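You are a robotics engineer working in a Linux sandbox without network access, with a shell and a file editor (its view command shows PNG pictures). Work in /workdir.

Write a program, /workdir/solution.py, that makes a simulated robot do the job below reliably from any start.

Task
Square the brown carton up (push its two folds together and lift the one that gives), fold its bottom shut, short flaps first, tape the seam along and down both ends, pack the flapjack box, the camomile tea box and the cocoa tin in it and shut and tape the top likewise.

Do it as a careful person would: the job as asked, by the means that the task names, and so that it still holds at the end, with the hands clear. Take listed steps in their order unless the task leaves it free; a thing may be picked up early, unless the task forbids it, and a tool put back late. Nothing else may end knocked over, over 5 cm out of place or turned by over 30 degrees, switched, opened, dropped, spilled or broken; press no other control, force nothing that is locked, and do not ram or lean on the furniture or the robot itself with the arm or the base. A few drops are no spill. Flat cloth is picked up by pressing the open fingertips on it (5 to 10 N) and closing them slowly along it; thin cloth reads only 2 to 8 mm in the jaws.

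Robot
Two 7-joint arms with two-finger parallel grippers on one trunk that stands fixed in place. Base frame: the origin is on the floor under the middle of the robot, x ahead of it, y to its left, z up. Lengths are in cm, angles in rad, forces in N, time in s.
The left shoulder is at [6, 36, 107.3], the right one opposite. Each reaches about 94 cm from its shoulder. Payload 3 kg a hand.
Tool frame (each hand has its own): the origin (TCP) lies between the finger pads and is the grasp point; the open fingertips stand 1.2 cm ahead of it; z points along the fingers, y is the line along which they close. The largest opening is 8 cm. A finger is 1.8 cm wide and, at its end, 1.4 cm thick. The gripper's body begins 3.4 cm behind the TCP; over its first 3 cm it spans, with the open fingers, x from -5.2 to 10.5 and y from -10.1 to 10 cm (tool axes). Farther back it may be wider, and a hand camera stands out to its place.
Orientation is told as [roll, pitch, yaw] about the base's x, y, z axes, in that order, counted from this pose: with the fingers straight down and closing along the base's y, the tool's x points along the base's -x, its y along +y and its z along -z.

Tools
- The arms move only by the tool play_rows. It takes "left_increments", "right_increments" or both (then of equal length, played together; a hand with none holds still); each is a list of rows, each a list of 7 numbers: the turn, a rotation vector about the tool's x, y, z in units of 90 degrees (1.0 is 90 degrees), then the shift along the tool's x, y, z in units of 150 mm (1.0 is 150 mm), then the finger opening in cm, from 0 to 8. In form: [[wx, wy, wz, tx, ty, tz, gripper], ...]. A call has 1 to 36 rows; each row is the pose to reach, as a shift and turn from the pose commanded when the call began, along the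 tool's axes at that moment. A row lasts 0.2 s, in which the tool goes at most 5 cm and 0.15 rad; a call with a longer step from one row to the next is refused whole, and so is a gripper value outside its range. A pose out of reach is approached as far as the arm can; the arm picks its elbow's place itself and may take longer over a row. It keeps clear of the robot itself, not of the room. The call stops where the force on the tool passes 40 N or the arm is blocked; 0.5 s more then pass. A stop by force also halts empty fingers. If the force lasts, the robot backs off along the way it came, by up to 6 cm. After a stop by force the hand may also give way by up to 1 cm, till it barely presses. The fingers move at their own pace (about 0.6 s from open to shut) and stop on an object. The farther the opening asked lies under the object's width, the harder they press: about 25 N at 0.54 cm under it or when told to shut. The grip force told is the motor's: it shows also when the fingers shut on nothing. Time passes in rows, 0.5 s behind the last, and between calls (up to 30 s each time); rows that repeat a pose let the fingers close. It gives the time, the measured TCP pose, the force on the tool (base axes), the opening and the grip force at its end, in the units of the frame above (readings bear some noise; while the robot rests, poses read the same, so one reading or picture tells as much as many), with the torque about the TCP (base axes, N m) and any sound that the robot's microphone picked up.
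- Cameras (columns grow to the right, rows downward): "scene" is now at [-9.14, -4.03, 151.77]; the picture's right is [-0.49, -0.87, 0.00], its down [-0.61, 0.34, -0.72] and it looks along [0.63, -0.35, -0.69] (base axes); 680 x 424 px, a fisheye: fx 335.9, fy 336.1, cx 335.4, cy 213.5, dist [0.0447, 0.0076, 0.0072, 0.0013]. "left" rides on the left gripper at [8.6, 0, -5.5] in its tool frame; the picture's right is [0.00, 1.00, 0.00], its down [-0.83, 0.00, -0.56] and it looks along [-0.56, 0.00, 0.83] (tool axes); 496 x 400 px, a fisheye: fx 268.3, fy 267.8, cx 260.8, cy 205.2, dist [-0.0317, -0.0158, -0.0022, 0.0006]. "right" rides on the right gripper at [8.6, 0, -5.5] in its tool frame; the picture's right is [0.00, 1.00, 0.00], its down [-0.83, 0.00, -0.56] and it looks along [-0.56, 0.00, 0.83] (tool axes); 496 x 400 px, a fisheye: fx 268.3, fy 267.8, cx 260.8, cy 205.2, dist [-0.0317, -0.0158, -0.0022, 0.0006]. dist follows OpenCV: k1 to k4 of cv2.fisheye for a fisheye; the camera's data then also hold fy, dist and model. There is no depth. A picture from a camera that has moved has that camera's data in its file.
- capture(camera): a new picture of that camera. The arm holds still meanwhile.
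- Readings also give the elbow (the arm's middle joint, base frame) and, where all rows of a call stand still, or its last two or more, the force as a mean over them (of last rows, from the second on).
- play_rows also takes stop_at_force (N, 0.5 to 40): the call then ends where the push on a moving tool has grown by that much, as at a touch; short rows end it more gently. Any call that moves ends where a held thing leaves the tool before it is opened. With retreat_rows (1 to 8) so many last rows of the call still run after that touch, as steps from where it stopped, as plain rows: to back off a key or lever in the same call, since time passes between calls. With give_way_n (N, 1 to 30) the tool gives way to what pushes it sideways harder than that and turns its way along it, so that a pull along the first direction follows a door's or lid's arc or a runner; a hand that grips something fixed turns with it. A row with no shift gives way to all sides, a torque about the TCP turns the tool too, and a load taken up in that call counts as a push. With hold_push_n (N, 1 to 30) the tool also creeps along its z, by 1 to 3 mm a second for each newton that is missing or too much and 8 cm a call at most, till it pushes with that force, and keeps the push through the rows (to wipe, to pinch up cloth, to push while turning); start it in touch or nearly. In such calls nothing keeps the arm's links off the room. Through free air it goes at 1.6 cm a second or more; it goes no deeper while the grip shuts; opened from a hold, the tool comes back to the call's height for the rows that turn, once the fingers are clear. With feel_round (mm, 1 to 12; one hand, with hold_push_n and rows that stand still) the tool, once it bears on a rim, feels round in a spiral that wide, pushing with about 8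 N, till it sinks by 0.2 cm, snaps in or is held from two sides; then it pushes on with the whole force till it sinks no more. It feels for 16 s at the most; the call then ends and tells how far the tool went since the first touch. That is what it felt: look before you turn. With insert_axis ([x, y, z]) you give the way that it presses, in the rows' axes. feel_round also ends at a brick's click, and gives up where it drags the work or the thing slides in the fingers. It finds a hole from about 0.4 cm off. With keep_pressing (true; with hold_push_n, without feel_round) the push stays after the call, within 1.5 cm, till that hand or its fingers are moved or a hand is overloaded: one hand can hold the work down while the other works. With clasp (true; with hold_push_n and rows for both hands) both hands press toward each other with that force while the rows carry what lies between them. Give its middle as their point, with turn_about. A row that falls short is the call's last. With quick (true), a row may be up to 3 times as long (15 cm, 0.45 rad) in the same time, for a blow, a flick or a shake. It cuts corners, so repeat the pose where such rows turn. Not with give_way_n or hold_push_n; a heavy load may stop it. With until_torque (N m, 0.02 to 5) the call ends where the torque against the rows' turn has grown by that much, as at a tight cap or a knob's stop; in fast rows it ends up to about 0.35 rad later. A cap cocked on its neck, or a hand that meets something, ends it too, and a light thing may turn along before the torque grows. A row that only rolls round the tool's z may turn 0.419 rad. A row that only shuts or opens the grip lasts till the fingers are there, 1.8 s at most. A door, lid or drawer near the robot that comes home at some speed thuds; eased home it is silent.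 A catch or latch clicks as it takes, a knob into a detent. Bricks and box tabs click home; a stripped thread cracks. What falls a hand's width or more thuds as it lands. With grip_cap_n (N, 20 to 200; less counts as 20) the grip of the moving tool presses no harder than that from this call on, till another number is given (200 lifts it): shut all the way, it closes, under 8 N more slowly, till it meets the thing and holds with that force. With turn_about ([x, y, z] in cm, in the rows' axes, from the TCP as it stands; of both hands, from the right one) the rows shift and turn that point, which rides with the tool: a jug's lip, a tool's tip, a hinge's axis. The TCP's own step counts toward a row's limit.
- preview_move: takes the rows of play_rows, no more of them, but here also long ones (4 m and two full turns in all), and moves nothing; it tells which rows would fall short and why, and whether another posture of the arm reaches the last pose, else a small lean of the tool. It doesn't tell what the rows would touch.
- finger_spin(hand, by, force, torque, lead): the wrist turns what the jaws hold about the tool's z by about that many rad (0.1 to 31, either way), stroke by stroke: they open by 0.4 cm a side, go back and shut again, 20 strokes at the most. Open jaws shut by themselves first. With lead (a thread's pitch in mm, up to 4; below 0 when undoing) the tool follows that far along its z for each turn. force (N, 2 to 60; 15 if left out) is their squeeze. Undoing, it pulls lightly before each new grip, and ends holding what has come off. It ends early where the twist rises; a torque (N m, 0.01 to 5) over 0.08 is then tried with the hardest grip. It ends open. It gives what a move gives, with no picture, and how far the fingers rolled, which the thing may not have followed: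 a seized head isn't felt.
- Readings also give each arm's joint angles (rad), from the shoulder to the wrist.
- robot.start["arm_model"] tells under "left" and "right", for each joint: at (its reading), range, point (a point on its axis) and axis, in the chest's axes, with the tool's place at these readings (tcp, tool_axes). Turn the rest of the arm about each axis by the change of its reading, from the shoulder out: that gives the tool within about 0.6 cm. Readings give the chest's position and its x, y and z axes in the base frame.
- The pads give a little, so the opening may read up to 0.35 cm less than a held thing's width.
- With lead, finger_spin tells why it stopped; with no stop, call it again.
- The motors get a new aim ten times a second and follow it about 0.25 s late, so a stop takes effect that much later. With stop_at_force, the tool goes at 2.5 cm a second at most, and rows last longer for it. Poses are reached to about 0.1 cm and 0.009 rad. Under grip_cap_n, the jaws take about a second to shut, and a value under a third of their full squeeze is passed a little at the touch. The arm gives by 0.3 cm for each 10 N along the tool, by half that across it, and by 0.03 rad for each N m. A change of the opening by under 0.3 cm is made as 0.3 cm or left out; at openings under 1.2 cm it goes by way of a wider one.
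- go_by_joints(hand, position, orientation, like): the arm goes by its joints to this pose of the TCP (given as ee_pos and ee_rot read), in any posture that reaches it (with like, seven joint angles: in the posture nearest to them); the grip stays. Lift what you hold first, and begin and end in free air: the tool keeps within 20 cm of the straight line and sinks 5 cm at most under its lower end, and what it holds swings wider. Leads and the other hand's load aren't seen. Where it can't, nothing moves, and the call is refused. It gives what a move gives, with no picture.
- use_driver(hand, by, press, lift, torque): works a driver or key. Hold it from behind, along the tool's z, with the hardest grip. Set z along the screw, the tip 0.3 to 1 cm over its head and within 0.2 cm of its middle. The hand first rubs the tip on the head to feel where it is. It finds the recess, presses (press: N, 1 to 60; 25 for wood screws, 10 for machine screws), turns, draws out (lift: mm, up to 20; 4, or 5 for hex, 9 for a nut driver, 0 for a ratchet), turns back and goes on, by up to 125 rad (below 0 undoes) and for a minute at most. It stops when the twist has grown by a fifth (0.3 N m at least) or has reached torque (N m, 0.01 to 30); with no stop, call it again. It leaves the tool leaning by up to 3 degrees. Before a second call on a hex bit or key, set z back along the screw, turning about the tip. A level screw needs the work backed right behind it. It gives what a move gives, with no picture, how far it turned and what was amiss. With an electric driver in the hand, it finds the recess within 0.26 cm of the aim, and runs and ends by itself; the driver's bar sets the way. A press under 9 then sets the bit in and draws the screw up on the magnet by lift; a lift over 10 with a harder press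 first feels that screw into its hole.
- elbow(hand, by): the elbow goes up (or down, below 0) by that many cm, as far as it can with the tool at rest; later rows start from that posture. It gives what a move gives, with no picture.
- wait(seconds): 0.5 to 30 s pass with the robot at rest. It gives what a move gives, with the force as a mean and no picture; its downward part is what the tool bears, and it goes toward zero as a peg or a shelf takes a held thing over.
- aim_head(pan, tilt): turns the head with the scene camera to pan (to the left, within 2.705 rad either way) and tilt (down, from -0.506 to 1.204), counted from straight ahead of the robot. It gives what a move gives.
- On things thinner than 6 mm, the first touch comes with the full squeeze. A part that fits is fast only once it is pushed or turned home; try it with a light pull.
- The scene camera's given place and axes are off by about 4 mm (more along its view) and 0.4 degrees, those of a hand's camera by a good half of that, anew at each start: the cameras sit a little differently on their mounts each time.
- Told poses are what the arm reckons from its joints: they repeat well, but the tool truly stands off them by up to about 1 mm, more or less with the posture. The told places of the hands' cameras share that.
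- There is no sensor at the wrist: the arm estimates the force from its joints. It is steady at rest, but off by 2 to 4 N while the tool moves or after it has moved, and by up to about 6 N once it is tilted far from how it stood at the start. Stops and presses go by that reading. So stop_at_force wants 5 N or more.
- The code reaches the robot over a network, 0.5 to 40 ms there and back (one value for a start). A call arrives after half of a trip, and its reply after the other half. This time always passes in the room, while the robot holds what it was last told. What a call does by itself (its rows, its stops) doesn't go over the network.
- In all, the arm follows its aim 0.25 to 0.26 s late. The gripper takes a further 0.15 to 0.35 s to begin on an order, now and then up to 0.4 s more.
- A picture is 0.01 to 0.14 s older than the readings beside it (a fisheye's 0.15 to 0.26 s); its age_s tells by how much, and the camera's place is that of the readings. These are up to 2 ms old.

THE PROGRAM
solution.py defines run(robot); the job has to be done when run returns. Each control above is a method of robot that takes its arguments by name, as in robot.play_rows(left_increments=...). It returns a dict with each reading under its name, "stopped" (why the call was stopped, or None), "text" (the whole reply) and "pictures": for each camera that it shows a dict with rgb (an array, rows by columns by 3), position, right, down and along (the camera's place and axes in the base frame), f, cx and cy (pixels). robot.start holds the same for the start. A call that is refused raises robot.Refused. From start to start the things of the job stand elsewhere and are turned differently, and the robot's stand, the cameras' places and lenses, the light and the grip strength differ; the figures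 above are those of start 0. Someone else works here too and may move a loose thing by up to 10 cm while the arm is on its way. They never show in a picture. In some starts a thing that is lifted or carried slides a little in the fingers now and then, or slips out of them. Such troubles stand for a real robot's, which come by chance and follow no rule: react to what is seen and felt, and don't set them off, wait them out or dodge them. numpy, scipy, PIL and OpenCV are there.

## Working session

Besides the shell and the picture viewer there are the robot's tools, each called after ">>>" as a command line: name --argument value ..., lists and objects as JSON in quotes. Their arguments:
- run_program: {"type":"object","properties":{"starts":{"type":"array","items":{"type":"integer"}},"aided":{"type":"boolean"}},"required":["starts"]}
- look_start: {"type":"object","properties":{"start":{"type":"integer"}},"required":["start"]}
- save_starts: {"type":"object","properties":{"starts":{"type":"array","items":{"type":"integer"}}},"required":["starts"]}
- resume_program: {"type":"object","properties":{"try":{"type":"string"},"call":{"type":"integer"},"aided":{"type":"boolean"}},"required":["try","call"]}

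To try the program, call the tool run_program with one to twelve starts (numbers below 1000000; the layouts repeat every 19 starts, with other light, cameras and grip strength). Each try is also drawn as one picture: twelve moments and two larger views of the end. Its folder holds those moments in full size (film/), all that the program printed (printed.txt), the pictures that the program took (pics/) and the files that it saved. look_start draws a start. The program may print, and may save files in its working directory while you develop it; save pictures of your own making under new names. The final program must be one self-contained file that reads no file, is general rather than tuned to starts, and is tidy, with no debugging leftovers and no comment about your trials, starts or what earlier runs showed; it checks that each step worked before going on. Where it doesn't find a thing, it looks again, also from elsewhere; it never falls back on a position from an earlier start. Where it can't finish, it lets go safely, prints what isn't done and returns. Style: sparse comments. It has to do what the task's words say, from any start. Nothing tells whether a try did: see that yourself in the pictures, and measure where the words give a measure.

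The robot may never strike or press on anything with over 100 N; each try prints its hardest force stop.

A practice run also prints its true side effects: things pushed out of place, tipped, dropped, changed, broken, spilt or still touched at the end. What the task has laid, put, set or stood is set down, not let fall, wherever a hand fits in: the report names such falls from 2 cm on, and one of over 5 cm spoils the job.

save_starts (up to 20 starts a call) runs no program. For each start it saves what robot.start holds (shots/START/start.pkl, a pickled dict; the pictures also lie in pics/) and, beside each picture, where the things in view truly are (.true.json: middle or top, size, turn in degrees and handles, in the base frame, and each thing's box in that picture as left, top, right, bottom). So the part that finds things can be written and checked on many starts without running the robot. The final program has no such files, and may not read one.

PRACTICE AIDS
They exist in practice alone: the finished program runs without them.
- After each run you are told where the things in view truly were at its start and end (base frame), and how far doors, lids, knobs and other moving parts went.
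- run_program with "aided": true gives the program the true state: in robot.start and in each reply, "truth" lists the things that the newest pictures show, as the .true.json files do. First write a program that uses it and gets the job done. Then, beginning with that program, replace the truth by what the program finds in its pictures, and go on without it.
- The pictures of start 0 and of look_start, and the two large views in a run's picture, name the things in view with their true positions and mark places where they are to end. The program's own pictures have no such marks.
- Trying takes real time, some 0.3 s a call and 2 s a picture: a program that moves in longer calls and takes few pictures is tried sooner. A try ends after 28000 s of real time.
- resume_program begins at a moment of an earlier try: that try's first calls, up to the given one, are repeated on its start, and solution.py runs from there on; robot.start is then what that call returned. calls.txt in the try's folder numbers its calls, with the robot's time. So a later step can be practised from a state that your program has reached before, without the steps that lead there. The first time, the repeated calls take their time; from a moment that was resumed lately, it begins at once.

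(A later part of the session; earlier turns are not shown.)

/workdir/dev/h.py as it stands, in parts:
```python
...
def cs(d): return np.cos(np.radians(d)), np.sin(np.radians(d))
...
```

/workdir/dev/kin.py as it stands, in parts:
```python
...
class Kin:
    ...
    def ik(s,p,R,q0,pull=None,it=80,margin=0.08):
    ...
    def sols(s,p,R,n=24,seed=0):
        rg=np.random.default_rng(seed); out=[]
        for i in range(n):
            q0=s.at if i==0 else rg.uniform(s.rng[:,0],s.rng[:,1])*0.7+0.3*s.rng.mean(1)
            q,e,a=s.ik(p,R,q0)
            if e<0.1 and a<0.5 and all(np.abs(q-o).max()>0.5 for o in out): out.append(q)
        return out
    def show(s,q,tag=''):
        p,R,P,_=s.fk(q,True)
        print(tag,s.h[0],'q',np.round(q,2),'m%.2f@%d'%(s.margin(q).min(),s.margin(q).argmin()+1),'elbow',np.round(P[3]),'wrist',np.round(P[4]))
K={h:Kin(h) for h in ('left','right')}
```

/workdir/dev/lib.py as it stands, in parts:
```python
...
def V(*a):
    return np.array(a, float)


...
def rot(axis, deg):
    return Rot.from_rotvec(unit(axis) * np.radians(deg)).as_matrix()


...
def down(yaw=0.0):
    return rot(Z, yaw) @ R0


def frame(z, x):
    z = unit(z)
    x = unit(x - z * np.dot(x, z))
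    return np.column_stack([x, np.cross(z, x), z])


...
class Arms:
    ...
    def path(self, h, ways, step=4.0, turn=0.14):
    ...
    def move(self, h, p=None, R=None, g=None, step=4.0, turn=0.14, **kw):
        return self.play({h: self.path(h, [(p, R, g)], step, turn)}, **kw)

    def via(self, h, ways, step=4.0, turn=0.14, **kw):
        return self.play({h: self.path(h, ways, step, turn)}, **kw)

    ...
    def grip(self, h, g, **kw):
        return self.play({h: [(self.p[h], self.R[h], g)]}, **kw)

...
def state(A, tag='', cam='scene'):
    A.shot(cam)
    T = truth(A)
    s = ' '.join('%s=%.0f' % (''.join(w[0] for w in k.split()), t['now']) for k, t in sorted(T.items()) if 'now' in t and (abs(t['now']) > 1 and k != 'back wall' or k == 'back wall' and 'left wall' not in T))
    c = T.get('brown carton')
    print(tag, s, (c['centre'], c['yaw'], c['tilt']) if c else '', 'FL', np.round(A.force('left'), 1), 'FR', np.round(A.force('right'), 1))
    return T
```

>>> resume_program --try "022_start1" --call 83 --aided true

```text
start 1: the program ran to its end; ended at 143 s after 35 calls; force stops 0; side effects: none; picture: runs/023_start1/film.png
truly, at the start (base frame, cm): brown carton middle [66.6, -15.1, 74.2], turned -87.0 degrees; flapjack box middle [71.8, 6.3, 76.1], turned 152.0 degrees; brown carton inside top [61.7, -15.3, 81.8], turned -87.0 degrees; camomile tea box middle [86.4, 13.5, 76.4], turned -152.0 degrees; cocoa tin middle [60.6, 16.3, 76.8], turned 78.0 degrees; brown carton back bottom flap middle [58.1, -30.5, 75.1], turned to 0.0 degrees (shut 90.0, open 0.0); brown carton back wall middle [67.5, -30.0, 75.1], turned to 178.0 degrees (shut 90.0, open 0.0); brown carton front bottom flap middle [57.3, -15.6, 74.2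], turned to 0.0 degrees (shut 90.0, open 0.0); brown carton back top flap middle [76.8, -29.5, 75.1], turned to 0.0 degrees (shut 90.0, open 0.0); brown carton left bottom flap middle [57.5, -12.0, 74.8], turned to 0.0 degrees (shut 90.0, open 0.0); brown carton left wall middle [66.4, -11.5, 74.8], turned to 2.0 degrees (shut 90.0, open 0.0); brown carton front top flap middle [76.0, -14.5, 74.2], turned to 0.0 degrees (shut 90.0, open 0.0); brown carton left top flap middle [75.4, -11.0, 74.8], turned to 0.0 degrees (shut 90.0, open 0.0); red tape gun middle [81.9, -57.9, 76.9], turned 28.0 degrees
truly, at the end (base frame, cm): brown carton middle [64.2, -0.6, 87.1], turned -178.0 degrees; flapjack box middle [71.1, 37.1, 76.1], turned -180.0 degrees; brown carton inside top [64.5, -8.3, 92.1], turned -178.0 degrees; camomile tea box middle [85.2, 31.8, 76.4], turned -173.0 degrees; cocoa tin middle [56.0, 37.1, 76.8], turned 78.0 degrees; brown carton left bottom flap middle [73.9, -7.9, 96.0], turned to 17.5 degrees (shut 90.0, open 0.0); brown carton front bottom flap middle [64.2, -0.6, 96.5], turned to -0.4 degrees (shut 90.0, open 0.0); brown carton back bottom flap middle [63.5, -16.2, 96.5], turned to -3.3 degrees (shut 90.0, open 0.0); brown carton left wall middle [75.0, -7.9, 87.1], turned to 85.2 degrees (shut 90.0, open 0.0); brown carton right bottom flap middle [55.9, -8.8, 94.3], turned to 58.2 degrees (shut 90.0, open 0.0); brown carton back wall middle [63.5, -16.0, 87.1], turned to 94.8 degrees (shut 90.0, open 0.0); brown carton right wall middle [52.7, -8.7, 87.1], turned to 85.2 degrees (shut 90.0, open 0.0); brown carton left top flap middle [75.0, -7.9, 78.2], turned to 0.0 degrees (shut 90.0, open 0.0); brown carton back top flap middle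 [63.5, -15.9, 77.8], turned to 0.6 degrees (shut 90.0, open 0.0); brown carton right top flap middle [52.7, -8.6, 78.2], turned to -0.0 degrees (shut 90.0, open 0.0); carton leaflet middle [105.5, -16.2, 87.3], turned -94.0 degrees
truly, parts that move: brown carton back bottom flap turns from 90 (shut) to 0 (open) degrees: 0 at the start, -4.9 to 0 on the way, -3.3 at the end; brown carton back wall turns from 90 (shut) to 0 (open) degrees: 178 at the start, 93.1 to 178 on the way, 94.8 at the end; brown carton front bottom flap turns from 90 (shut) to 0 (open) degrees: 0 at the start, -0.4 to 0.2 on the way, -0.4 at the end; brown carton back top flap turns from 90 (shut) to 0 (open) degrees: 0 at the start, 0 to 2.1 on the way, 0.6 at the end; brown carton left bottom flap turns from 90 (shut) to 0 (open) degrees: 0 at the start, 0 to 41.5 on the way, 17.5 at the end; brown carton left wall turns from 90 (shut) to 0 (open) degrees: 2 at the start, 2 to 86.9 on the way, 85.2 at the end; brown carton front top flap turns from 90 (shut) to 0 (open) degrees: 0 at the start, 0 to 0 on the way, 0 at the end; brown carton left top flap turns from 90 (shut) to 0 (open) degrees: 0 at the start, 0 to 0 on the way, 0 at the end
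L [-0.7  0.8  0.3] FR [-1.4  2.5 -1.4]
SHORT left [ 74.4  -7.3 100.6] [ 71.8  -2.4 104.8] 13 ['n: row 2 (row 2: the arm is stretched; short by 0.6 cm and 0.017 rad)']
8 bbf=-1 lw=86 rbf=57 rw=86 ([64.7, -0.3, 87.1], 180.0, 90) FL [0.7 0.8 0.1] FR [-1.   2.9 -0.7]
SHORT left [ 73.5  -7.3 100.4] [ 71.8  -2.6 104.5] 12 ['n: row 2 (row 2: the arm is stretched; short by 0.6 cm and 0.017 rad)']
16 bbf=-1 lw=86 rbf=57 rw=86 ([64.7, -0.3, 87.1], 180.0, 90) FL [-0.5  0.6 -1.3] FR [-1.2  2.5 -0.6]
SHORT left [ 72.4  -7.3 100.1] [ 71.7  -3.2 103.8] 11 ['n: row 3 (row 3: the arm is stretched; short by 0.6 cm and 0.017 rad)']
25 bbf=-1 lw=86 rbf=57 rw=86 ([64.7, -0.3, 87.1], 180.0, 90) FL [-0.1  0.8  0.9] FR [-1.4  3.2 -0.6]
SHORT left [70.7 -7.3 99.3] [ 70.8  -5.9 100.5] 3 ['n: row 10 (row 10: the arm is stretched; short by 0.5 cm and 0.017 rad)']
40 bbf=-1 lw=86 rbf=57 rw=86 ([64.7, -0.3, 87.1], 180.0, 90) FL [0.1 0.5 0.9] FR [-2.1  3.   0.3]
60 bbf=-1 lw=86 rbf=57 rw=86 ([64.7, -0.3, 87.1], 180.0, 90) FL [-0.7 -1.   0.3] FR [-1.9  2.8  0.3]
80 bbf=-2 btf=1 lbf=1 lw=86 rbf=56 rw=86 ([64.7, -0.5, 87.1], 180.0, 90) FL [-0.6  0.6 18.5] FR [-1.8  2.9  0.4]
92 bbf=-4 btf=2 lbf=40 lw=86 rbf=66 rw=86 ([67.5, -0.9, 88.9], -180.0, 91) FL [-1.3  1.1 21.6] FR [-1.7  3.   0.2]
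85 bbf=-4 btf=1 lbf=42 lw=86 rbf=65 rw=86 ([67.5, -0.7, 89.0], -180.0, 91) FL [ 0.7 -0.1  9.1] FR [-2.   2.9  0.2]
75 bbf=-3 lbf=29 lw=85 rbf=58 rw=85 ([66.8, -0.7, 88.6], -179.0, 91) FL [ 0.7 -1.2  5.8] FR [-1.7  2.9  0.2]
60 bbf=-3 lbf=18 lw=85 rbf=58 rw=85 ([64.2, -0.6, 87.1], -178.0, 90) FL [ 0.5 -0.1 -0.7] FR [-2.   3.1  0.3]
SHORT left [70.9 -7.3 98.4] [70.5 -7.2 98. ] 0 ['n: row 4 (row 4: the arm is stretched; short by 0.6 cm and 0.0 rad)']
45 bbf=-3 lbf=18 lw=85 rbf=58 rw=85 ([64.2, -0.6, 87.1], -178.0, 90) FL [ 0.4  0.4 -0.6] FR [-1.5  2.8  0.3]
SHORT left [72.3 -7.3 99.4] [70.5 -7.2 98.2] 0 ['n: row 1 (row 1: the arm is stretched; short by 0.4 cm and 0.0 rad)']
30 bbf=-3 lbf=18 lw=85 rbf=58 rw=85 ([64.2, -0.6, 87.1], -178.0, 90) FL [-0.7  0.7  0. ] FR [-1.8  2.9  0.3]
SHORT left [ 70.5  -7.2 104.2] [70.3 -7.1 99.1] 0 ['n: row 1 (row 1: the arm is stretched; short by 2.1 cm and 0.0 rad)']
 bbf=-3 lbf=18 lw=85 rbf=58 rw=85 ([64.2, -0.6, 87.1], -178.0, 90) FL [ 0.  -0.4 -1.3] FR [-1.6  2.9  0.3]
    {'brown carton': ([64.2, -0.6, 87.1], None), 'left wall': ([75.0, -7.9, 87.1], [0.0, 0.0, 1.0]), 'back wall': ([63.5, -16.0, 87.1], [0.0, 0.0, 1.0]), 'right wall': ([52.7, -8.7, 87.1], [0.0, 0.0, 1.0])}
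```

```bash
cd /workdir; cat >> dev/kin.py <<'E'
def track(h,poses,q0=None,verbose=True,names=None):
    k=K[h]
    if q0 is None:
        S_=k.sols(*poses[0]); 
        if not S_: print(h,'no start'); return
        q0=min(S_,key=lambda q:np.abs(q-k.at)[:3].sum())
    q=q0
    for i,(p,R) in enumerate(poses):
        q,e,a=k.ik(p,R,q)
        if verbose: k.show(q,'%s %s'%(names[i] if names else i,'' if e<0.1 and a<0.5 else 'FAIL %.1f %.0f'%(e,a)))
    return q
E
cat > /tmp/t.py <<'E'
import sys; sys.path.insert(0,'/workdir/dev')
from kin import *
k=K['left']
for q in k.sols(V(70.3,-7.1,99.1),down(-90)@rot(Y,10))[:2]: k.show(q,'limit')
ROLLER = V(-18.2,-3.6,0)
def gun_pose(P, zdir, lean):
    R = frame(zdir, Z); R = rot(zdir, -lean) @ R
    return P - R @ ROLLER, R
for ang in (-20,-30):
  M=V(65,-3,0); s=rot(Z,ang)@X; t=np.cross(Z,s)
  for top in (93,85.5):
    print('seam',ang,top)
    W=[(12.5,-4,-65),(12.5,0,-55),(11,1.2,-10),(0,1.2,5),(-11,1.2,15),(-12.5,0,55),(-12.5,-4,70)]
    track('right',[gun_pose(M+s*x+Z*(top+z),t,l) for x,z,l in W],names=[str(w) for w in W])
  print('clasp')
  for h,sg in (('left',1),('right',-1)):
    track(h,[(M+sg*t*9+Z*z,rot(t,a)@frame(-sg*t,-Z)) for a,z in ((0,86),(45,92),(90,92),(135,92),(180,81))])
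E
python3 /tmp/t.py
```

```text
limit l q [ 0.59  1.11  0.14  0.51 -0.26  1.63 -0.92] m0.41@4 elbow [ 32.  17. 114.] wrist [ 63.  -5. 120.]
limit l q [-2.27 -1.29  2.    0.44  0.91  1.73 -1.12] m0.34@4 elbow [ 32.  17. 113.] wrist [ 62.  -7. 120.]
seam -20 93
right no start
seam -20 85.5
right no start
clasp
0  l q [ 0.23  1.09 -0.13  1.3   1.52  1.78 -2.4 ] m0.64@2 elbow [ 37.  30. 115.] wrist [70. 27. 92.]
1  l q [ 0.18  0.95 -0.06  1.38  1.47  1.75 -1.57] m0.77@2 elbow [ 36.  31. 119.] wrist [69. 27. 98.]
2  l q [ 0.15  0.95 -0.02  1.39  1.43  1.73 -0.78] m0.78@2 elbow [ 36.  32. 119.] wrist [69. 27. 98.]
3  l q [0.13 0.95 0.02 1.39 1.41 1.71 0.01] m0.78@2 elbow [ 36.  32. 119.] wrist [69. 27. 98.]
4  l q [0.12 1.21 0.03 1.19 1.39 1.69 0.73] m0.51@2 elbow [ 38.  32. 111.] wrist [70. 27. 88.]
0  r q [ 0.04  0.65  0.09  2.14  1.99  1.37 -2.84] m0.81@7 elbow [ 32. -34. 127.] wrist [ 52. -30.  94.]
1  r q [-0.18  0.52  0.33  2.2   1.93  1.25 -2.  ] m0.84@4 elbow [ 29. -37. 131.] wrist [ 52. -30. 100.]
2  r q [-0.37  0.56  0.52  2.19  1.88  1.16 -1.25] m0.85@4 elbow [ 29. -40. 130.] wrist [ 52. -30. 100.]
3  r q [-0.53  0.63  0.7   2.18  1.82  1.06 -0.49] m0.85@4 elbow [ 29. -43. 129.] wrist [ 52. -30. 100.]
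4  r q [-0.52  0.97  0.66  2.04  1.71  1.    0.15] m0.76@2 elbow [ 34. -46. 120.] wrist [ 54. -30.  90.]
seam -30 93
right no start
seam -30 85.5
right no start
clasp
0  l q [ 0.06  1.32  0.17  0.89  1.19  1.81 -2.22] m0.41@2 elbow [ 38.  33. 107.] wrist [74. 26. 91.]
1  l q [ 0.08  1.16  0.12  1.03  1.25  1.83 -1.42] m0.57@2 elbow [ 38.  33. 112.] wrist [74. 26. 97.]
2  l q [ 0.09  1.16  0.09  1.03  1.27  1.84 -0.64] m0.57@2 elbow [ 38.  32. 112.] wrist [74. 26. 97.]
3  l q [0.1  1.16 0.07 1.03 1.29 1.85 0.15] m0.57@2 elbow [ 38.  32. 112.] wrist [74. 26. 97.]
4  l q [0.12 1.51 0.06 0.67 1.29 1.86 0.94] m0.22@2 elbow [ 38.  32. 101.] wrist [74. 26. 86.]
0  r q [ 0.03  0.6   0.16  2.26  2.22  1.32 -2.96] m0.64@5 elbow [ 30. -34. 129.] wrist [ 49. -28.  95.]
1  r q [-0.33  0.49  0.54  2.3   2.15  1.14 -2.17] m0.71@5 elbow [ 27. -39. 132.] wrist [ 49. -28. 101.]
2  r q [-0.65  0.65  0.86  2.28  2.06  0.96 -1.48] m0.76@4 elbow [ 28. -45. 129.] wrist [ 49. -28. 101.]
3  r q [-0.86  0.86  1.08  2.26  1.98  0.76 -0.8 ] m0.78@4 elbow [ 29. -51. 125.] wrist [ 50. -29. 101.]
4  r q [-0.69  1.07  0.85  2.13  1.89  0.85 -0.12] m0.66@2 elbow [ 33. -51. 118.] wrist [ 51. -29.  90.]
```

```bash
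cd /workdir; cat >> dev/h.py <<'E'
def press_pose(M,d,half,zh,phi,R,dz,back=0,side=0):
    co,si=cs(phi); r=7.45-back
    tip=M+d*(half-r*si+0.35*co*(0.5 if phi<10 else 1))+Z*(zh-74+r*co+0.35*si-dz)+side
    low=max((-(R@V(x,0,1.2))[2],x) for x in (-0.9,0.9))[1]
    return tip-R@V(low,0,1.2),R
def standing(A,tag=''):
    T=state(A,tag)
    W={k:V(*T[k]['centre'][:2],74) for k in ('left wall','right wall','back wall','brown carton') if k in T}
    f=T['brown carton']; a=rot(Z,f['yaw'])@X
    if 'back wall' in W: M=(W['back wall']+W['brown carton'])/2
    print('   M',M,'yaw',f['yaw'])
    return M,a
E
cat > dev/e6.py <<'E'
def run(robot):
    A = Arms(robot)
    M0=V(66.15,-10.3,74); M=V(62,-3,74)
    p=V(58.5,-9.8,98.9)
    A.via('right',[(p+Z*6,down(-90),3.0),(p,)],step=3); A.grip('right',0.0)
    A.via('right',[(M0+(M-M0)*t+rot(Z,65*t)@(p-M0)+Z*0.3,down(-90+65*t)) for t in np.linspace(0,1,7)]+[(M+rot(Z,65)@(p-M0),)],step=2,turn=0.1)
    A.grip('right',3.0); A.via('right',[(A.p['right']+Z*6,),(V(55,-40,112),)]); M,s=standing(A,'turned')
    yaw=np.degrees(np.arctan2(s[1],s[0]))
    R=down(yaw-90)@rot(Y,10); print(R@X)
    A.via('left',[(press_pose(M,-s,11,92.3,0,R,-4)[0],R,0.0),press_pose(M,-s,11,92.3,0,R,-0.5)])
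    for phi,dz,back in [(0,0.4,0),(8,0.5,0),(16,0.5,0),(25,0.4,0),(40,0.3,0),(60,0.2,0.3),(80,0.2,0.8),(92,0.2,1)]:
        A.move('left',*press_pose(M,-s,11,92.3,phi,R,dz,back),step=0.5); state(A,phi)
    for phi in (85,75,60,45,30):
        A.move('left',*press_pose(M,-s,11,92.3,phi,R,0,1),step=0.5); state(A,phi)
    A.move('left',A.p['left']+Z*6); standing(A)
E
cat dev/lib.py dev/h.py dev/e6.py > solution.py
```

```text
(no output)
```

>>> resume_program --try "022_start1" --call 83 --aided true

```text
start 1: the program ran to its end; ended at 141 s after 35 calls; force stops 0; side effects: none; picture: runs/024_start1/film.png
truly, at the start (base frame, cm): brown carton middle [66.6, -15.1, 74.2], turned -87.0 degrees; flapjack box middle [71.8, 6.3, 76.1], turned 152.0 degrees; brown carton inside top [61.7, -15.3, 81.8], turned -87.0 degrees; camomile tea box middle [86.4, 13.5, 76.4], turned -152.0 degrees; cocoa tin middle [60.6, 16.3, 76.8], turned 78.0 degrees; brown carton back bottom flap middle [58.1, -30.5, 75.1], turned to 0.0 degrees (shut 90.0, open 0.0); brown carton back wall middle [67.5, -30.0, 75.1], turned to 178.0 degrees (shut 90.0, open 0.0); brown carton front bottom flap middle [57.3, -15.6, 74.2], turned to 0.0 degrees (shut 90.0, open 0.0); brown carton back top flap middle [76.8, -29.5, 75.1], turned to 0.0 degrees (shut 90.0, open 0.0); brown carton left bottom flap middle [57.5, -12.0, 74.8], turned to 0.0 degrees (shut 90.0, open 0.0); brown carton left wall middle [66.4, -11.5, 74.8], turned to 2.0 degrees (shut 90.0, open 0.0); brown carton front top flap middle [76.0, -14.5, 74.2], turned to 0.0 degrees (shut 90.0, open 0.0); brown carton left top flap middle [75.4, -11.0, 74.8], turned to 0.0 degrees (shut 90.0, open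 0.0); red tape gun middle [81.9, -57.9, 76.9], turned 28.0 degrees
truly, at the end (base frame, cm): brown carton middle [57.9, -8.9, 87.1], turned -27.0 degrees; flapjack box middle [71.1, 37.1, 76.1], turned -180.0 degrees; brown carton inside top [61.3, -2.1, 92.1], turned -27.0 degrees; camomile tea box middle [85.2, 31.8, 76.4], turned -173.0 degrees; cocoa tin middle [56.0, 37.1, 76.8], turned 78.0 degrees; brown carton left bottom flap middle [54.7, 1.1, 94.2], turned to 60.9 degrees (shut 90.0, open 0.0); brown carton front bottom flap middle [57.8, -9.0, 96.5], turned to -1.8 degrees (shut 90.0, open 0.0); brown carton back bottom flap middle [65.7, 4.4, 96.5], turned to -1.3 degrees (shut 90.0, open 0.0); brown carton left wall middle [51.8, 2.8, 87.1], turned to 86.2 degrees (shut 90.0, open 0.0); brown carton right bottom flap middle [69.6, -6.1, 95.2], turned to 41.3 degrees (shut 90.0, open 0.0); brown carton back wall middle [65.7, 4.3, 87.1], turned to 93.8 degrees (shut 90.0, open 0.0); brown carton right wall middle [71.8, -7.3, 87.1], turned to 86.2 degrees (shut 90.0, open 0.0); brown carton left top flap middle [51.8, 2.8, 78.2], turned to 0.0 degrees (shut 90.0, open 0.0); brown carton front top flap middle [57.9, -8.9, 77.8], turned to 0.7 degrees (shut 90.0, open 0.0); brown carton right top flap middle [71.7, -7.3, 78.2], turned to -0.0 degrees (shut 90.0, open 0.0)
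truly, parts that move: brown carton back bottom flap turns from 90 (shut) to 0 (open) degrees: 0 at the start, -2.8 to 0 on the way, -1.3 at the end; brown carton back wall turns from 90 (shut) to 0 (open) degrees: 178 at the start, 92.6 to 178 on the way, 93.8 at the end; brown carton front bottom flap turns from 90 (shut) to 0 (open) degrees: 0 at the start, -4.8 to 0.2 on the way, -1.8 at the end; brown carton back top flap turns from 90 (shut) to 0 (open) degrees: 0 at the start, 0 to 0 on the way, 0 at the end; brown carton left bottom flap turns from 90 (shut) to 0 (open) degrees: 0 at the start, 0 to 88 on the way, 60.9 at the end; brown carton left wall turns from 90 (shut) to 0 (open) degrees: 2 at the start, 2 to 87.4 on the way, 86.2 at the end; brown carton front top flap turns from 90 (shut) to 0 (open) degrees: 0 at the start, -0.7 to 1.1 on the way, 0.7 at the end; brown carton left top flap turns from 90 (shut) to 0 (open) degrees: 0 at the start, 0 to 0 on the way, 0 at the end
turned bbf=-3 lw=85 rbf=56 rw=85 ([58.7, -9.7, 87.1], -25.0, 90) FL [-1.2  1.3  0.8] FR [ 1.   1.2 -0.1]
   M [62.55 -3.05 74.  ] yaw -25.0
[0.41619774 0.89253894 0.17364818]
0 bbf=-3 ftf=1 lw=85 rbf=56 rw=85 ([58.6, -9.8, 87.2], -25.0, 90) FL [-0.8  0.5 12. ] FR [ 0.3  1.4 -1.1]
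8 bbf=-3 lbf=8 lw=85 rbf=56 rw=85 ([58.7, -9.7, 87.1], -25.0, 90) FL [ 0.   0.  10.7] FR [-0.2  1.3 -0.6]
16 bbf=-1 lbf=15 lw=85 rbf=41 rw=85 ([58.7, -9.7, 87.1], -25.0, 90) FL [-1.2  1.5 11.2] FR [-0.1  1.3 -0.5]
25 bbf=-2 lbf=24 lw=84 rbf=41 rw=84 ([58.8, -9.4, 87.1], -25.0, 90) FL [-1.2 -0.2  8.7] FR [ 0.   1.1 -0.4]
40 bbf=-2 fbf=-2 lbf=39 lw=84 rbf=41 rw=84 ([58.9, -9.2, 87.1], -24.0, 90) FL [ 0.  -0.5  6.6] FR [-0.9  1.3  0. ]
60 bbf=-2 fbf=-5 lbf=59 lw=84 rbf=41 rw=84 ([58.5, -9.0, 87.1], -26.0, 90) FL [0.7 0.8 8.3] FR [-0.9  1.2  0.2]
80 bbf=-1 fbf=-2 lbf=79 lw=87 rbf=41 rw=87 ([58.0, -9.1, 87.1], -27.0, 90) FL [-1.4 -0.1  4. ] FR [-0.8  1.3  0. ]
92 bbf=-1 fbf=-2 lbf=88 lw=87 rbf=43 rw=87 ([57.9, -9.1, 87.2], -27.0, 90) FL [-1.4  2.2 10.1] FR [-0.6  1.2 -0.2]
85 bbf=-1 fbf=-2 lbf=85 lw=87 rbf=41 rw=87 ([57.9, -9.0, 87.1], -27.0, 90) FL [ 0.3  1.5 -0.4] FR [-0.7  1.3 -0.1]
75 bbf=-1 fbf=-2 lbf=76 lw=87 rbf=41 rw=87 ([58.0, -9.0, 87.1], -27.0, 90) FL [0.8 1.6 0.1] FR [-0.6  1.3 -0.1]
60 bbf=-1 fbf=-2 lbf=64 lw=86 rbf=41 rw=86 ([57.9, -8.9, 87.1], -27.0, 90) FL [-0.6  0.2 -0.7] FR [-0.6  1.4  0. ]
45 bbf=-1 fbf=-2 lbf=61 lw=86 rbf=41 rw=86 ([57.9, -8.9, 87.1], -27.0, 90) FL [-1.   0.3 -0.8] FR [-0.6  1.6  0. ]
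30 bbf=-1 fbf=-2 lbf=61 lw=86 rbf=41 rw=86 ([57.9, -8.9, 87.1], -27.0, 90) FL [ 1.2  0.5 -1.7] FR [-0.5  1.7  0. ]
 bbf=-1 fbf=-2 lbf=61 lw=86 rbf=41 rw=86 ([57.9, -8.9, 87.1], -27.0, 90) FL [-0.2  0.3 -0.3] FR [-0.4  1.8  0.3]
   M [61.8 -2.3 74. ] yaw -27.0
```

```bash
cd /workdir; head -9 runs/024_start1/printed.txt
```

```text
turned bbf=-3 lw=85 rbf=56 rw=85 ([58.7, -9.7, 87.1], -25.0, 90) FL [-1.2  1.3  0.8] FR [ 1.   1.2 -0.1]
   M [62.55 -3.05 74.  ] yaw -25.0
[0.41619774 0.89253894 0.17364818]
0 bbf=-3 ftf=1 lw=85 rbf=56 rw=85 ([58.6, -9.8, 87.2], -25.0, 90) FL [-0.8  0.5 12. ] FR [ 0.3  1.4 -1.1]
8 bbf=-3 lbf=8 lw=85 rbf=56 rw=85 ([58.7, -9.7, 87.1], -25.0, 90) FL [ 0.   0.  10.7] FR [-0.2  1.3 -0.6]
16 bbf=-1 lbf=15 lw=85 rbf=41 rw=85 ([58.7, -9.7, 87.1], -25.0, 90) FL [-1.2  1.5 11.2] FR [-0.1  1.3 -0.5]
25 bbf=-2 lbf=24 lw=84 rbf=41 rw=84 ([58.8, -9.4, 87.1], -25.0, 90) FL [-1.2 -0.2  8.7] FR [ 0.   1.1 -0.4]
40 bbf=-2 fbf=-2 lbf=39 lw=84 rbf=41 rw=84 ([58.9, -9.2, 87.1], -24.0, 90) FL [ 0.  -0.5  6.6] FR [-0.9  1.3  0. ]
60 bbf=-2 fbf=-5 lbf=59 lw=84 rbf=41 rw=84 ([58.5, -9.0, 87.1], -26.0, 90) FL [0.7 0.8 8.3] FR [-0.9  1.2  0.2]
```

```bash
cd /workdir; tail -2 runs/024_start1/calls.txt; cat >> dev/h.py <<'E'
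def face_pose(M,d,half,zh,phi,r,R,side=0,dz=0.0):
    # closed fingertips, y along d; contact r from the hinge at the finger edge that touches first
    co,si=cs(phi)
    P=M+d*(half-r*si+0.35*co)+Z*(zh-74+r*co+0.35*si-dz)+side
    P=P+d*1.4*np.clip((90-phi)/5,-1,1)
    low=max((-(R@V(x,0,1.2))[2],x) for x in (-0.9,0.9))[1]
    return P-R@V(low,0,1.2),R
E
cat > dev/e7.py <<'E'
def run(robot):
    A = Arms(robot)
    M,s=standing(A); t=np.cross(Z,s); M=M-s*0.0
    yaw=np.degrees(np.arctan2(s[1],s[0]))
    R=down(yaw-90)@rot(Y,23)
    for d in (-s,s):
        f=lambda phi,r,dz=0: face_pose(M,d,11,92.3,phi,r,R,t*0.7,dz)
        A.via('left',[(f(35,6.5)[0]+Z*4,R,0.0),f(35,6.5)])
        for phi,r,dz in [(60,6,0),(80,5,0.1),(95,4,0.2),(110,3.3,0.3),(122,3,0.4)]:
            A.move('left',*f(phi,r,dz),step=0.7); state(A,phi)
        robot.wait(seconds=3)
        for phi,r in [(100,4),(80,5),(60,6),(40,6.5)]:
            A.move('left',*f(phi,r),step=1); state(A,phi)
        A.move('left',A.p['left']+Z*4)
    standing(A); robot.wait(seconds=10); state(A,'later')
E
cat dev/lib.py dev/h.py dev/e7.py > solution.py
```

```text
117 141.4 s play_rows
118 141.4 s capture
```

>>> resume_program --try "024_start1" --call 117 --aided true

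```text
start 1: the program ran to its end; ended at 185 s after 46 calls; force stops 0; side effects: none; picture: runs/025_start1/film.png
truly, at the start (base frame, cm): brown carton middle [66.6, -15.1, 74.2], turned -87.0 degrees; flapjack box middle [71.8, 6.3, 76.1], turned 152.0 degrees; brown carton inside top [61.7, -15.3, 81.8], turned -87.0 degrees; camomile tea box middle [86.4, 13.5, 76.4], turned -152.0 degrees; cocoa tin middle [60.6, 16.3, 76.8], turned 78.0 degrees; brown carton back bottom flap middle [58.1, -30.5, 75.1], turned to 0.0 degrees (shut 90.0, open 0.0); brown carton back wall middle [67.5, -30.0, 75.1], turned to 178.0 degrees (shut 90.0, open 0.0); brown carton front bottom flap middle [57.3, -15.6, 74.2], turned to 0.0 degrees (shut 90.0, open 0.0); brown carton back top flap middle [76.8, -29.5, 75.1], turned to 0.0 degrees (shut 90.0, open 0.0); brown carton left bottom flap middle [57.5, -12.0, 74.8], turned to 0.0 degrees (shut 90.0, open 0.0); brown carton left wall middle [66.4, -11.5, 74.8], turned to 2.0 degrees (shut 90.0, open 0.0); brown carton front top flap middle [76.0, -14.5, 74.2], turned to 0.0 degrees (shut 90.0, open 0.0); brown carton left top flap middle [75.4, -11.0, 74.8], turned to 0.0 degrees (shut 90.0, open 0.0); red tape gun middle [81.9, -57.9, 76.9], turned 28.0 degrees
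truly, at the end (base frame, cm): brown carton middle [57.1, -9.2, 87.1], turned -30.0 degrees; flapjack box middle [71.1, 37.1, 76.1], turned -180.0 degrees; brown carton inside top [60.9, -2.6, 92.1], turned -30.0 degrees; camomile tea box middle [85.2, 31.8, 76.4], turned -173.0 degrees; cocoa tin middle [56.0, 37.1, 76.8], turned 78.0 degrees; brown carton back bottom flap middle [65.4, 3.8, 96.5], turned to -1.3 degrees (shut 90.0, open 0.0); brown carton right bottom flap middle [67.9, -6.5, 90.8], turned to 114.2 degrees (shut 90.0, open 0.0); brown carton front bottom flap middle [57.0, -9.3, 96.5], turned to -1.3 degrees (shut 90.0, open 0.0); brown carton right wall middle [70.9, -8.3, 87.1], turned to 87.2 degrees (shut 90.0, open 0.0); brown carton back wall middle [65.3, 3.7, 87.1], turned to 92.8 degrees (shut 90.0, open 0.0); brown carton left bottom flap middle [54.4, 1.0, 93.9], turned to 66.0 degrees (shut 90.0, open 0.0); brown carton right top flap middle [70.9, -8.4, 78.2], turned to -0.0 degrees (shut 90.0, open 0.0); brown carton left wall middle [51.5, 2.8, 87.1], turned to 87.2 degrees (shut 90.0, open 0.0); brown carton front top flap middle [57.1, -9.2, 77.8], turned to 0.3 degrees (shut 90.0, open 0.0); brown carton left top flap middle [51.5, 2.8, 78.2], turned to 0.0 degrees (shut 90.0, open 0.0); carton leaflet middle [105.5, -16.2, 87.3], turned -94.0 degrees
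truly, parts that move: brown carton back bottom flap turns from 90 (shut) to 0 (open) degrees: 0 at the start, -2.8 to 0 on the way, -1.3 at the end; brown carton back wall turns from 90 (shut) to 0 (open) degrees: 178 at the start, 92.6 to 178 on the way, 92.8 at the end; brown carton front bottom flap turns from 90 (shut) to 0 (open) degrees: 0 at the start, -4.8 to 0.2 on the way, -1.3 at the end; brown carton back top flap turns from 90 (shut) to 0 (open) degrees: 0 at the start, 0 to 0 on the way, 0 at the end; brown carton left bottom flap turns from 90 (shut) to 0 (open) degrees: 0 at the start, 0 to 116.4 on the way, 66 at the end; brown carton left wall turns from 90 (shut) to 0 (open) degrees: 2 at the start, 2 to 87.4 on the way, 87.2 at the end; brown carton front top flap turns from 90 (shut) to 0 (open) degrees: 0 at the start, -0.7 to 1.1 on the way, 0.3 at the end; brown carton left top flap turns from 90 (shut) to 0 (open) degrees: 0 at the start, 0 to 0 on the way, 0 at the end
 bbf=-1 fbf=-2 lbf=61 lw=86 rbf=41 rw=86 ([57.9, -8.9, 87.1], -27.0, 90) FL [-0.2  0.3 -0.3] FR [-0.4  1.8  0.3]
   M [61.8 -2.3 74. ] yaw -27.0
60 bbf=-1 fbf=-2 lbf=61 lw=86 rbf=41 rw=86 ([57.9, -8.9, 87.1], -27.0, 90) FL [ 0.2 -0.4 -0.3] FR [-0.8  2.4 -0.5]
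80 bbf=-1 fbf=-2 lbf=77 lw=87 rbf=41 rw=87 ([57.1, -8.9, 87.1], -29.0, 90) FL [2.  0.  4.2] FR [-1.   2.4 -0.5]
95 bbf=-1 fbf=-1 lbf=91 lw=87 rbf=41 rw=87 ([58.4, -9.7, 87.1], -30.0, 90) FL [-2.3  2.7  5.8] FR [ 0.1  2.9 -0.9]
110 bbf=-1 fbf=-1 lbf=104 lw=87 rbf=41 rw=87 ([58.0, -9.5, 87.4], -30.0, 90) FL [1.5 0.  8.3] FR [ 0.5  3.  -1. ]
122 bbf=-1 fbf=-1 lbf=114 lw=87 rbf=41 rw=87 ([57.7, -9.4, 87.6], -30.0, 90) FL [2.9 1.4 8.5] FR [ 0.1  2.8 -0.9]
100 bbf=-1 fbf=-1 lbf=100 lw=87 rbf=41 rw=87 ([57.9, -9.4, 87.1], -31.0, 90) FL [ 0.1 -0.1 -0.1] FR [ 0.   3.2 -0.6]
80 bbf=-1 fbf=-1 lbf=100 lw=87 rbf=41 rw=87 ([57.9, -9.4, 87.1], -31.0, 90) FL [ 1.5  0.8 -0.3] FR [ 0.3  2.8 -0.2]
60 bbf=-1 fbf=-1 lbf=100 lw=87 rbf=41 rw=87 ([57.9, -9.4, 87.1], -31.0, 90) FL [ 0.1  0.5 -2. ] FR [ 0.5  2.9 -0.3]
40 bbf=-1 fbf=-1 lbf=100 lw=87 rbf=41 rw=87 ([57.9, -9.4, 87.1], -31.0, 90) FL [ 0.2  0.8 -0.3] FR [ 0.3  2.9 -0.2]
60 bbf=-1 fbf=-1 lbf=88 lw=87 rbf=62 rw=87 ([57.8, -9.4, 87.1], -31.0, 90) FL [ 0.2 -1.1  0.5] FR [ 0.2  1.7 -0.9]
80 bbf=-1 fbf=-1 lbf=88 lw=87 rbf=80 rw=87 ([58.2, -9.6, 87.2], -31.0, 90) FL [0.4 1.1 3.1] FR [ 0.   1.3 -0.5]
95 bbf=-1 fbf=-1 lbf=66 lw=87 rbf=92 rw=87 ([56.5, -8.9, 87.1], -31.0, 90) FL [ 0.6 -0.5  5.4] FR [ 0.1  1.7 -0.6]
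110 bbf=-1 fbf=-1 lbf=66 lw=87 rbf=104 rw=87 ([57.1, -9.3, 87.4], -30.0, 90) FL [-0.9  0.5  8.3] FR [ 0.1  1.6 -0.1]
122 bbf=-1 fbf=-1 lbf=66 lw=87 rbf=113 rw=87 ([57.3, -9.4, 87.5], -30.0, 90) FL [-1.8  1.5  6.6] FR [ 0.1  1.6 -0.1]
100 bbf=-1 fbf=-1 lbf=66 lw=87 rbf=114 rw=87 ([57.1, -9.2, 87.1], -30.0, 90) FL [ 1.  -0.1 -0.4] FR [ 0.   1.8 -0.2]
80 bbf=-1 fbf=-1 lbf=66 lw=87 rbf=114 rw=87 ([57.1, -9.2, 87.1], -30.0, 90) FL [-0.1  0.3 -0.5] FR [-0.2  1.4 -0.7]
60 bbf=-1 fbf=-1 lbf=66 lw=87 rbf=114 rw=87 ([57.1, -9.2, 87.1], -30.0, 90) FL [-0.9  0.3  0.1] FR [-0.3  1.5 -0.6]
40 bbf=-1 fbf=-1 lbf=66 lw=87 rbf=114 rw=87 ([57.1, -9.2, 87.1], -30.0, 90) FL [-1.   0.4 -2.4] FR [-0.2  1.2 -0.5]
 bbf=-1 fbf=-1 lbf=66 lw=87 rbf=114 rw=87 ([57.1, -9.2, 87.1], -30.0, 90) FL [ 0.5  1.3 -0.7] FR [-0.5  1.1  0.2]
   M [61.2  -2.75 74.  ] yaw -30.0
later bbf=-1 fbf=-1 lbf=66 lw=87 rbf=114 rw=87 ([57.1, -9.2, 87.1], -30.0, 90) FL [ 0.5  1.3 -0.7] FR [-0.5  1.1  0.2]
```

```bash
cd /workdir; head -4 runs/025_start1/printed.txt
```

```text
 bbf=-1 fbf=-2 lbf=61 lw=86 rbf=41 rw=86 ([57.9, -8.9, 87.1], -27.0, 90) FL [-0.2  0.3 -0.3] FR [-0.4  1.8  0.3]
   M [61.8 -2.3 74. ] yaw -27.0
60 bbf=-1 fbf=-2 lbf=61 lw=86 rbf=41 rw=86 ([57.9, -8.9, 87.1], -27.0, 90) FL [ 0.2 -0.4 -0.3] FR [-0.8  2.4 -0.5]
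80 bbf=-1 fbf=-2 lbf=77 lw=87 rbf=41 rw=87 ([57.1, -8.9, 87.1], -29.0, 90) FL [2.  0.  4.2] FR [-1.   2.4 -0.5]
```

```bash
cd /workdir && ls && wc -l dev/*
```

```text
dev
pics
runs
shots
solution.py
start0
   57 dev/e1.py
   12 dev/e2.py
   26 dev/e3.py
   61 dev/e4.py
   20 dev/e5.py
   15 dev/e6.py
   15 dev/e7.py
   50 dev/h.py
   61 dev/kin.py
  192 dev/lib.py
   22 dev/off.py
   18 dev/tile.py
  549 total
```

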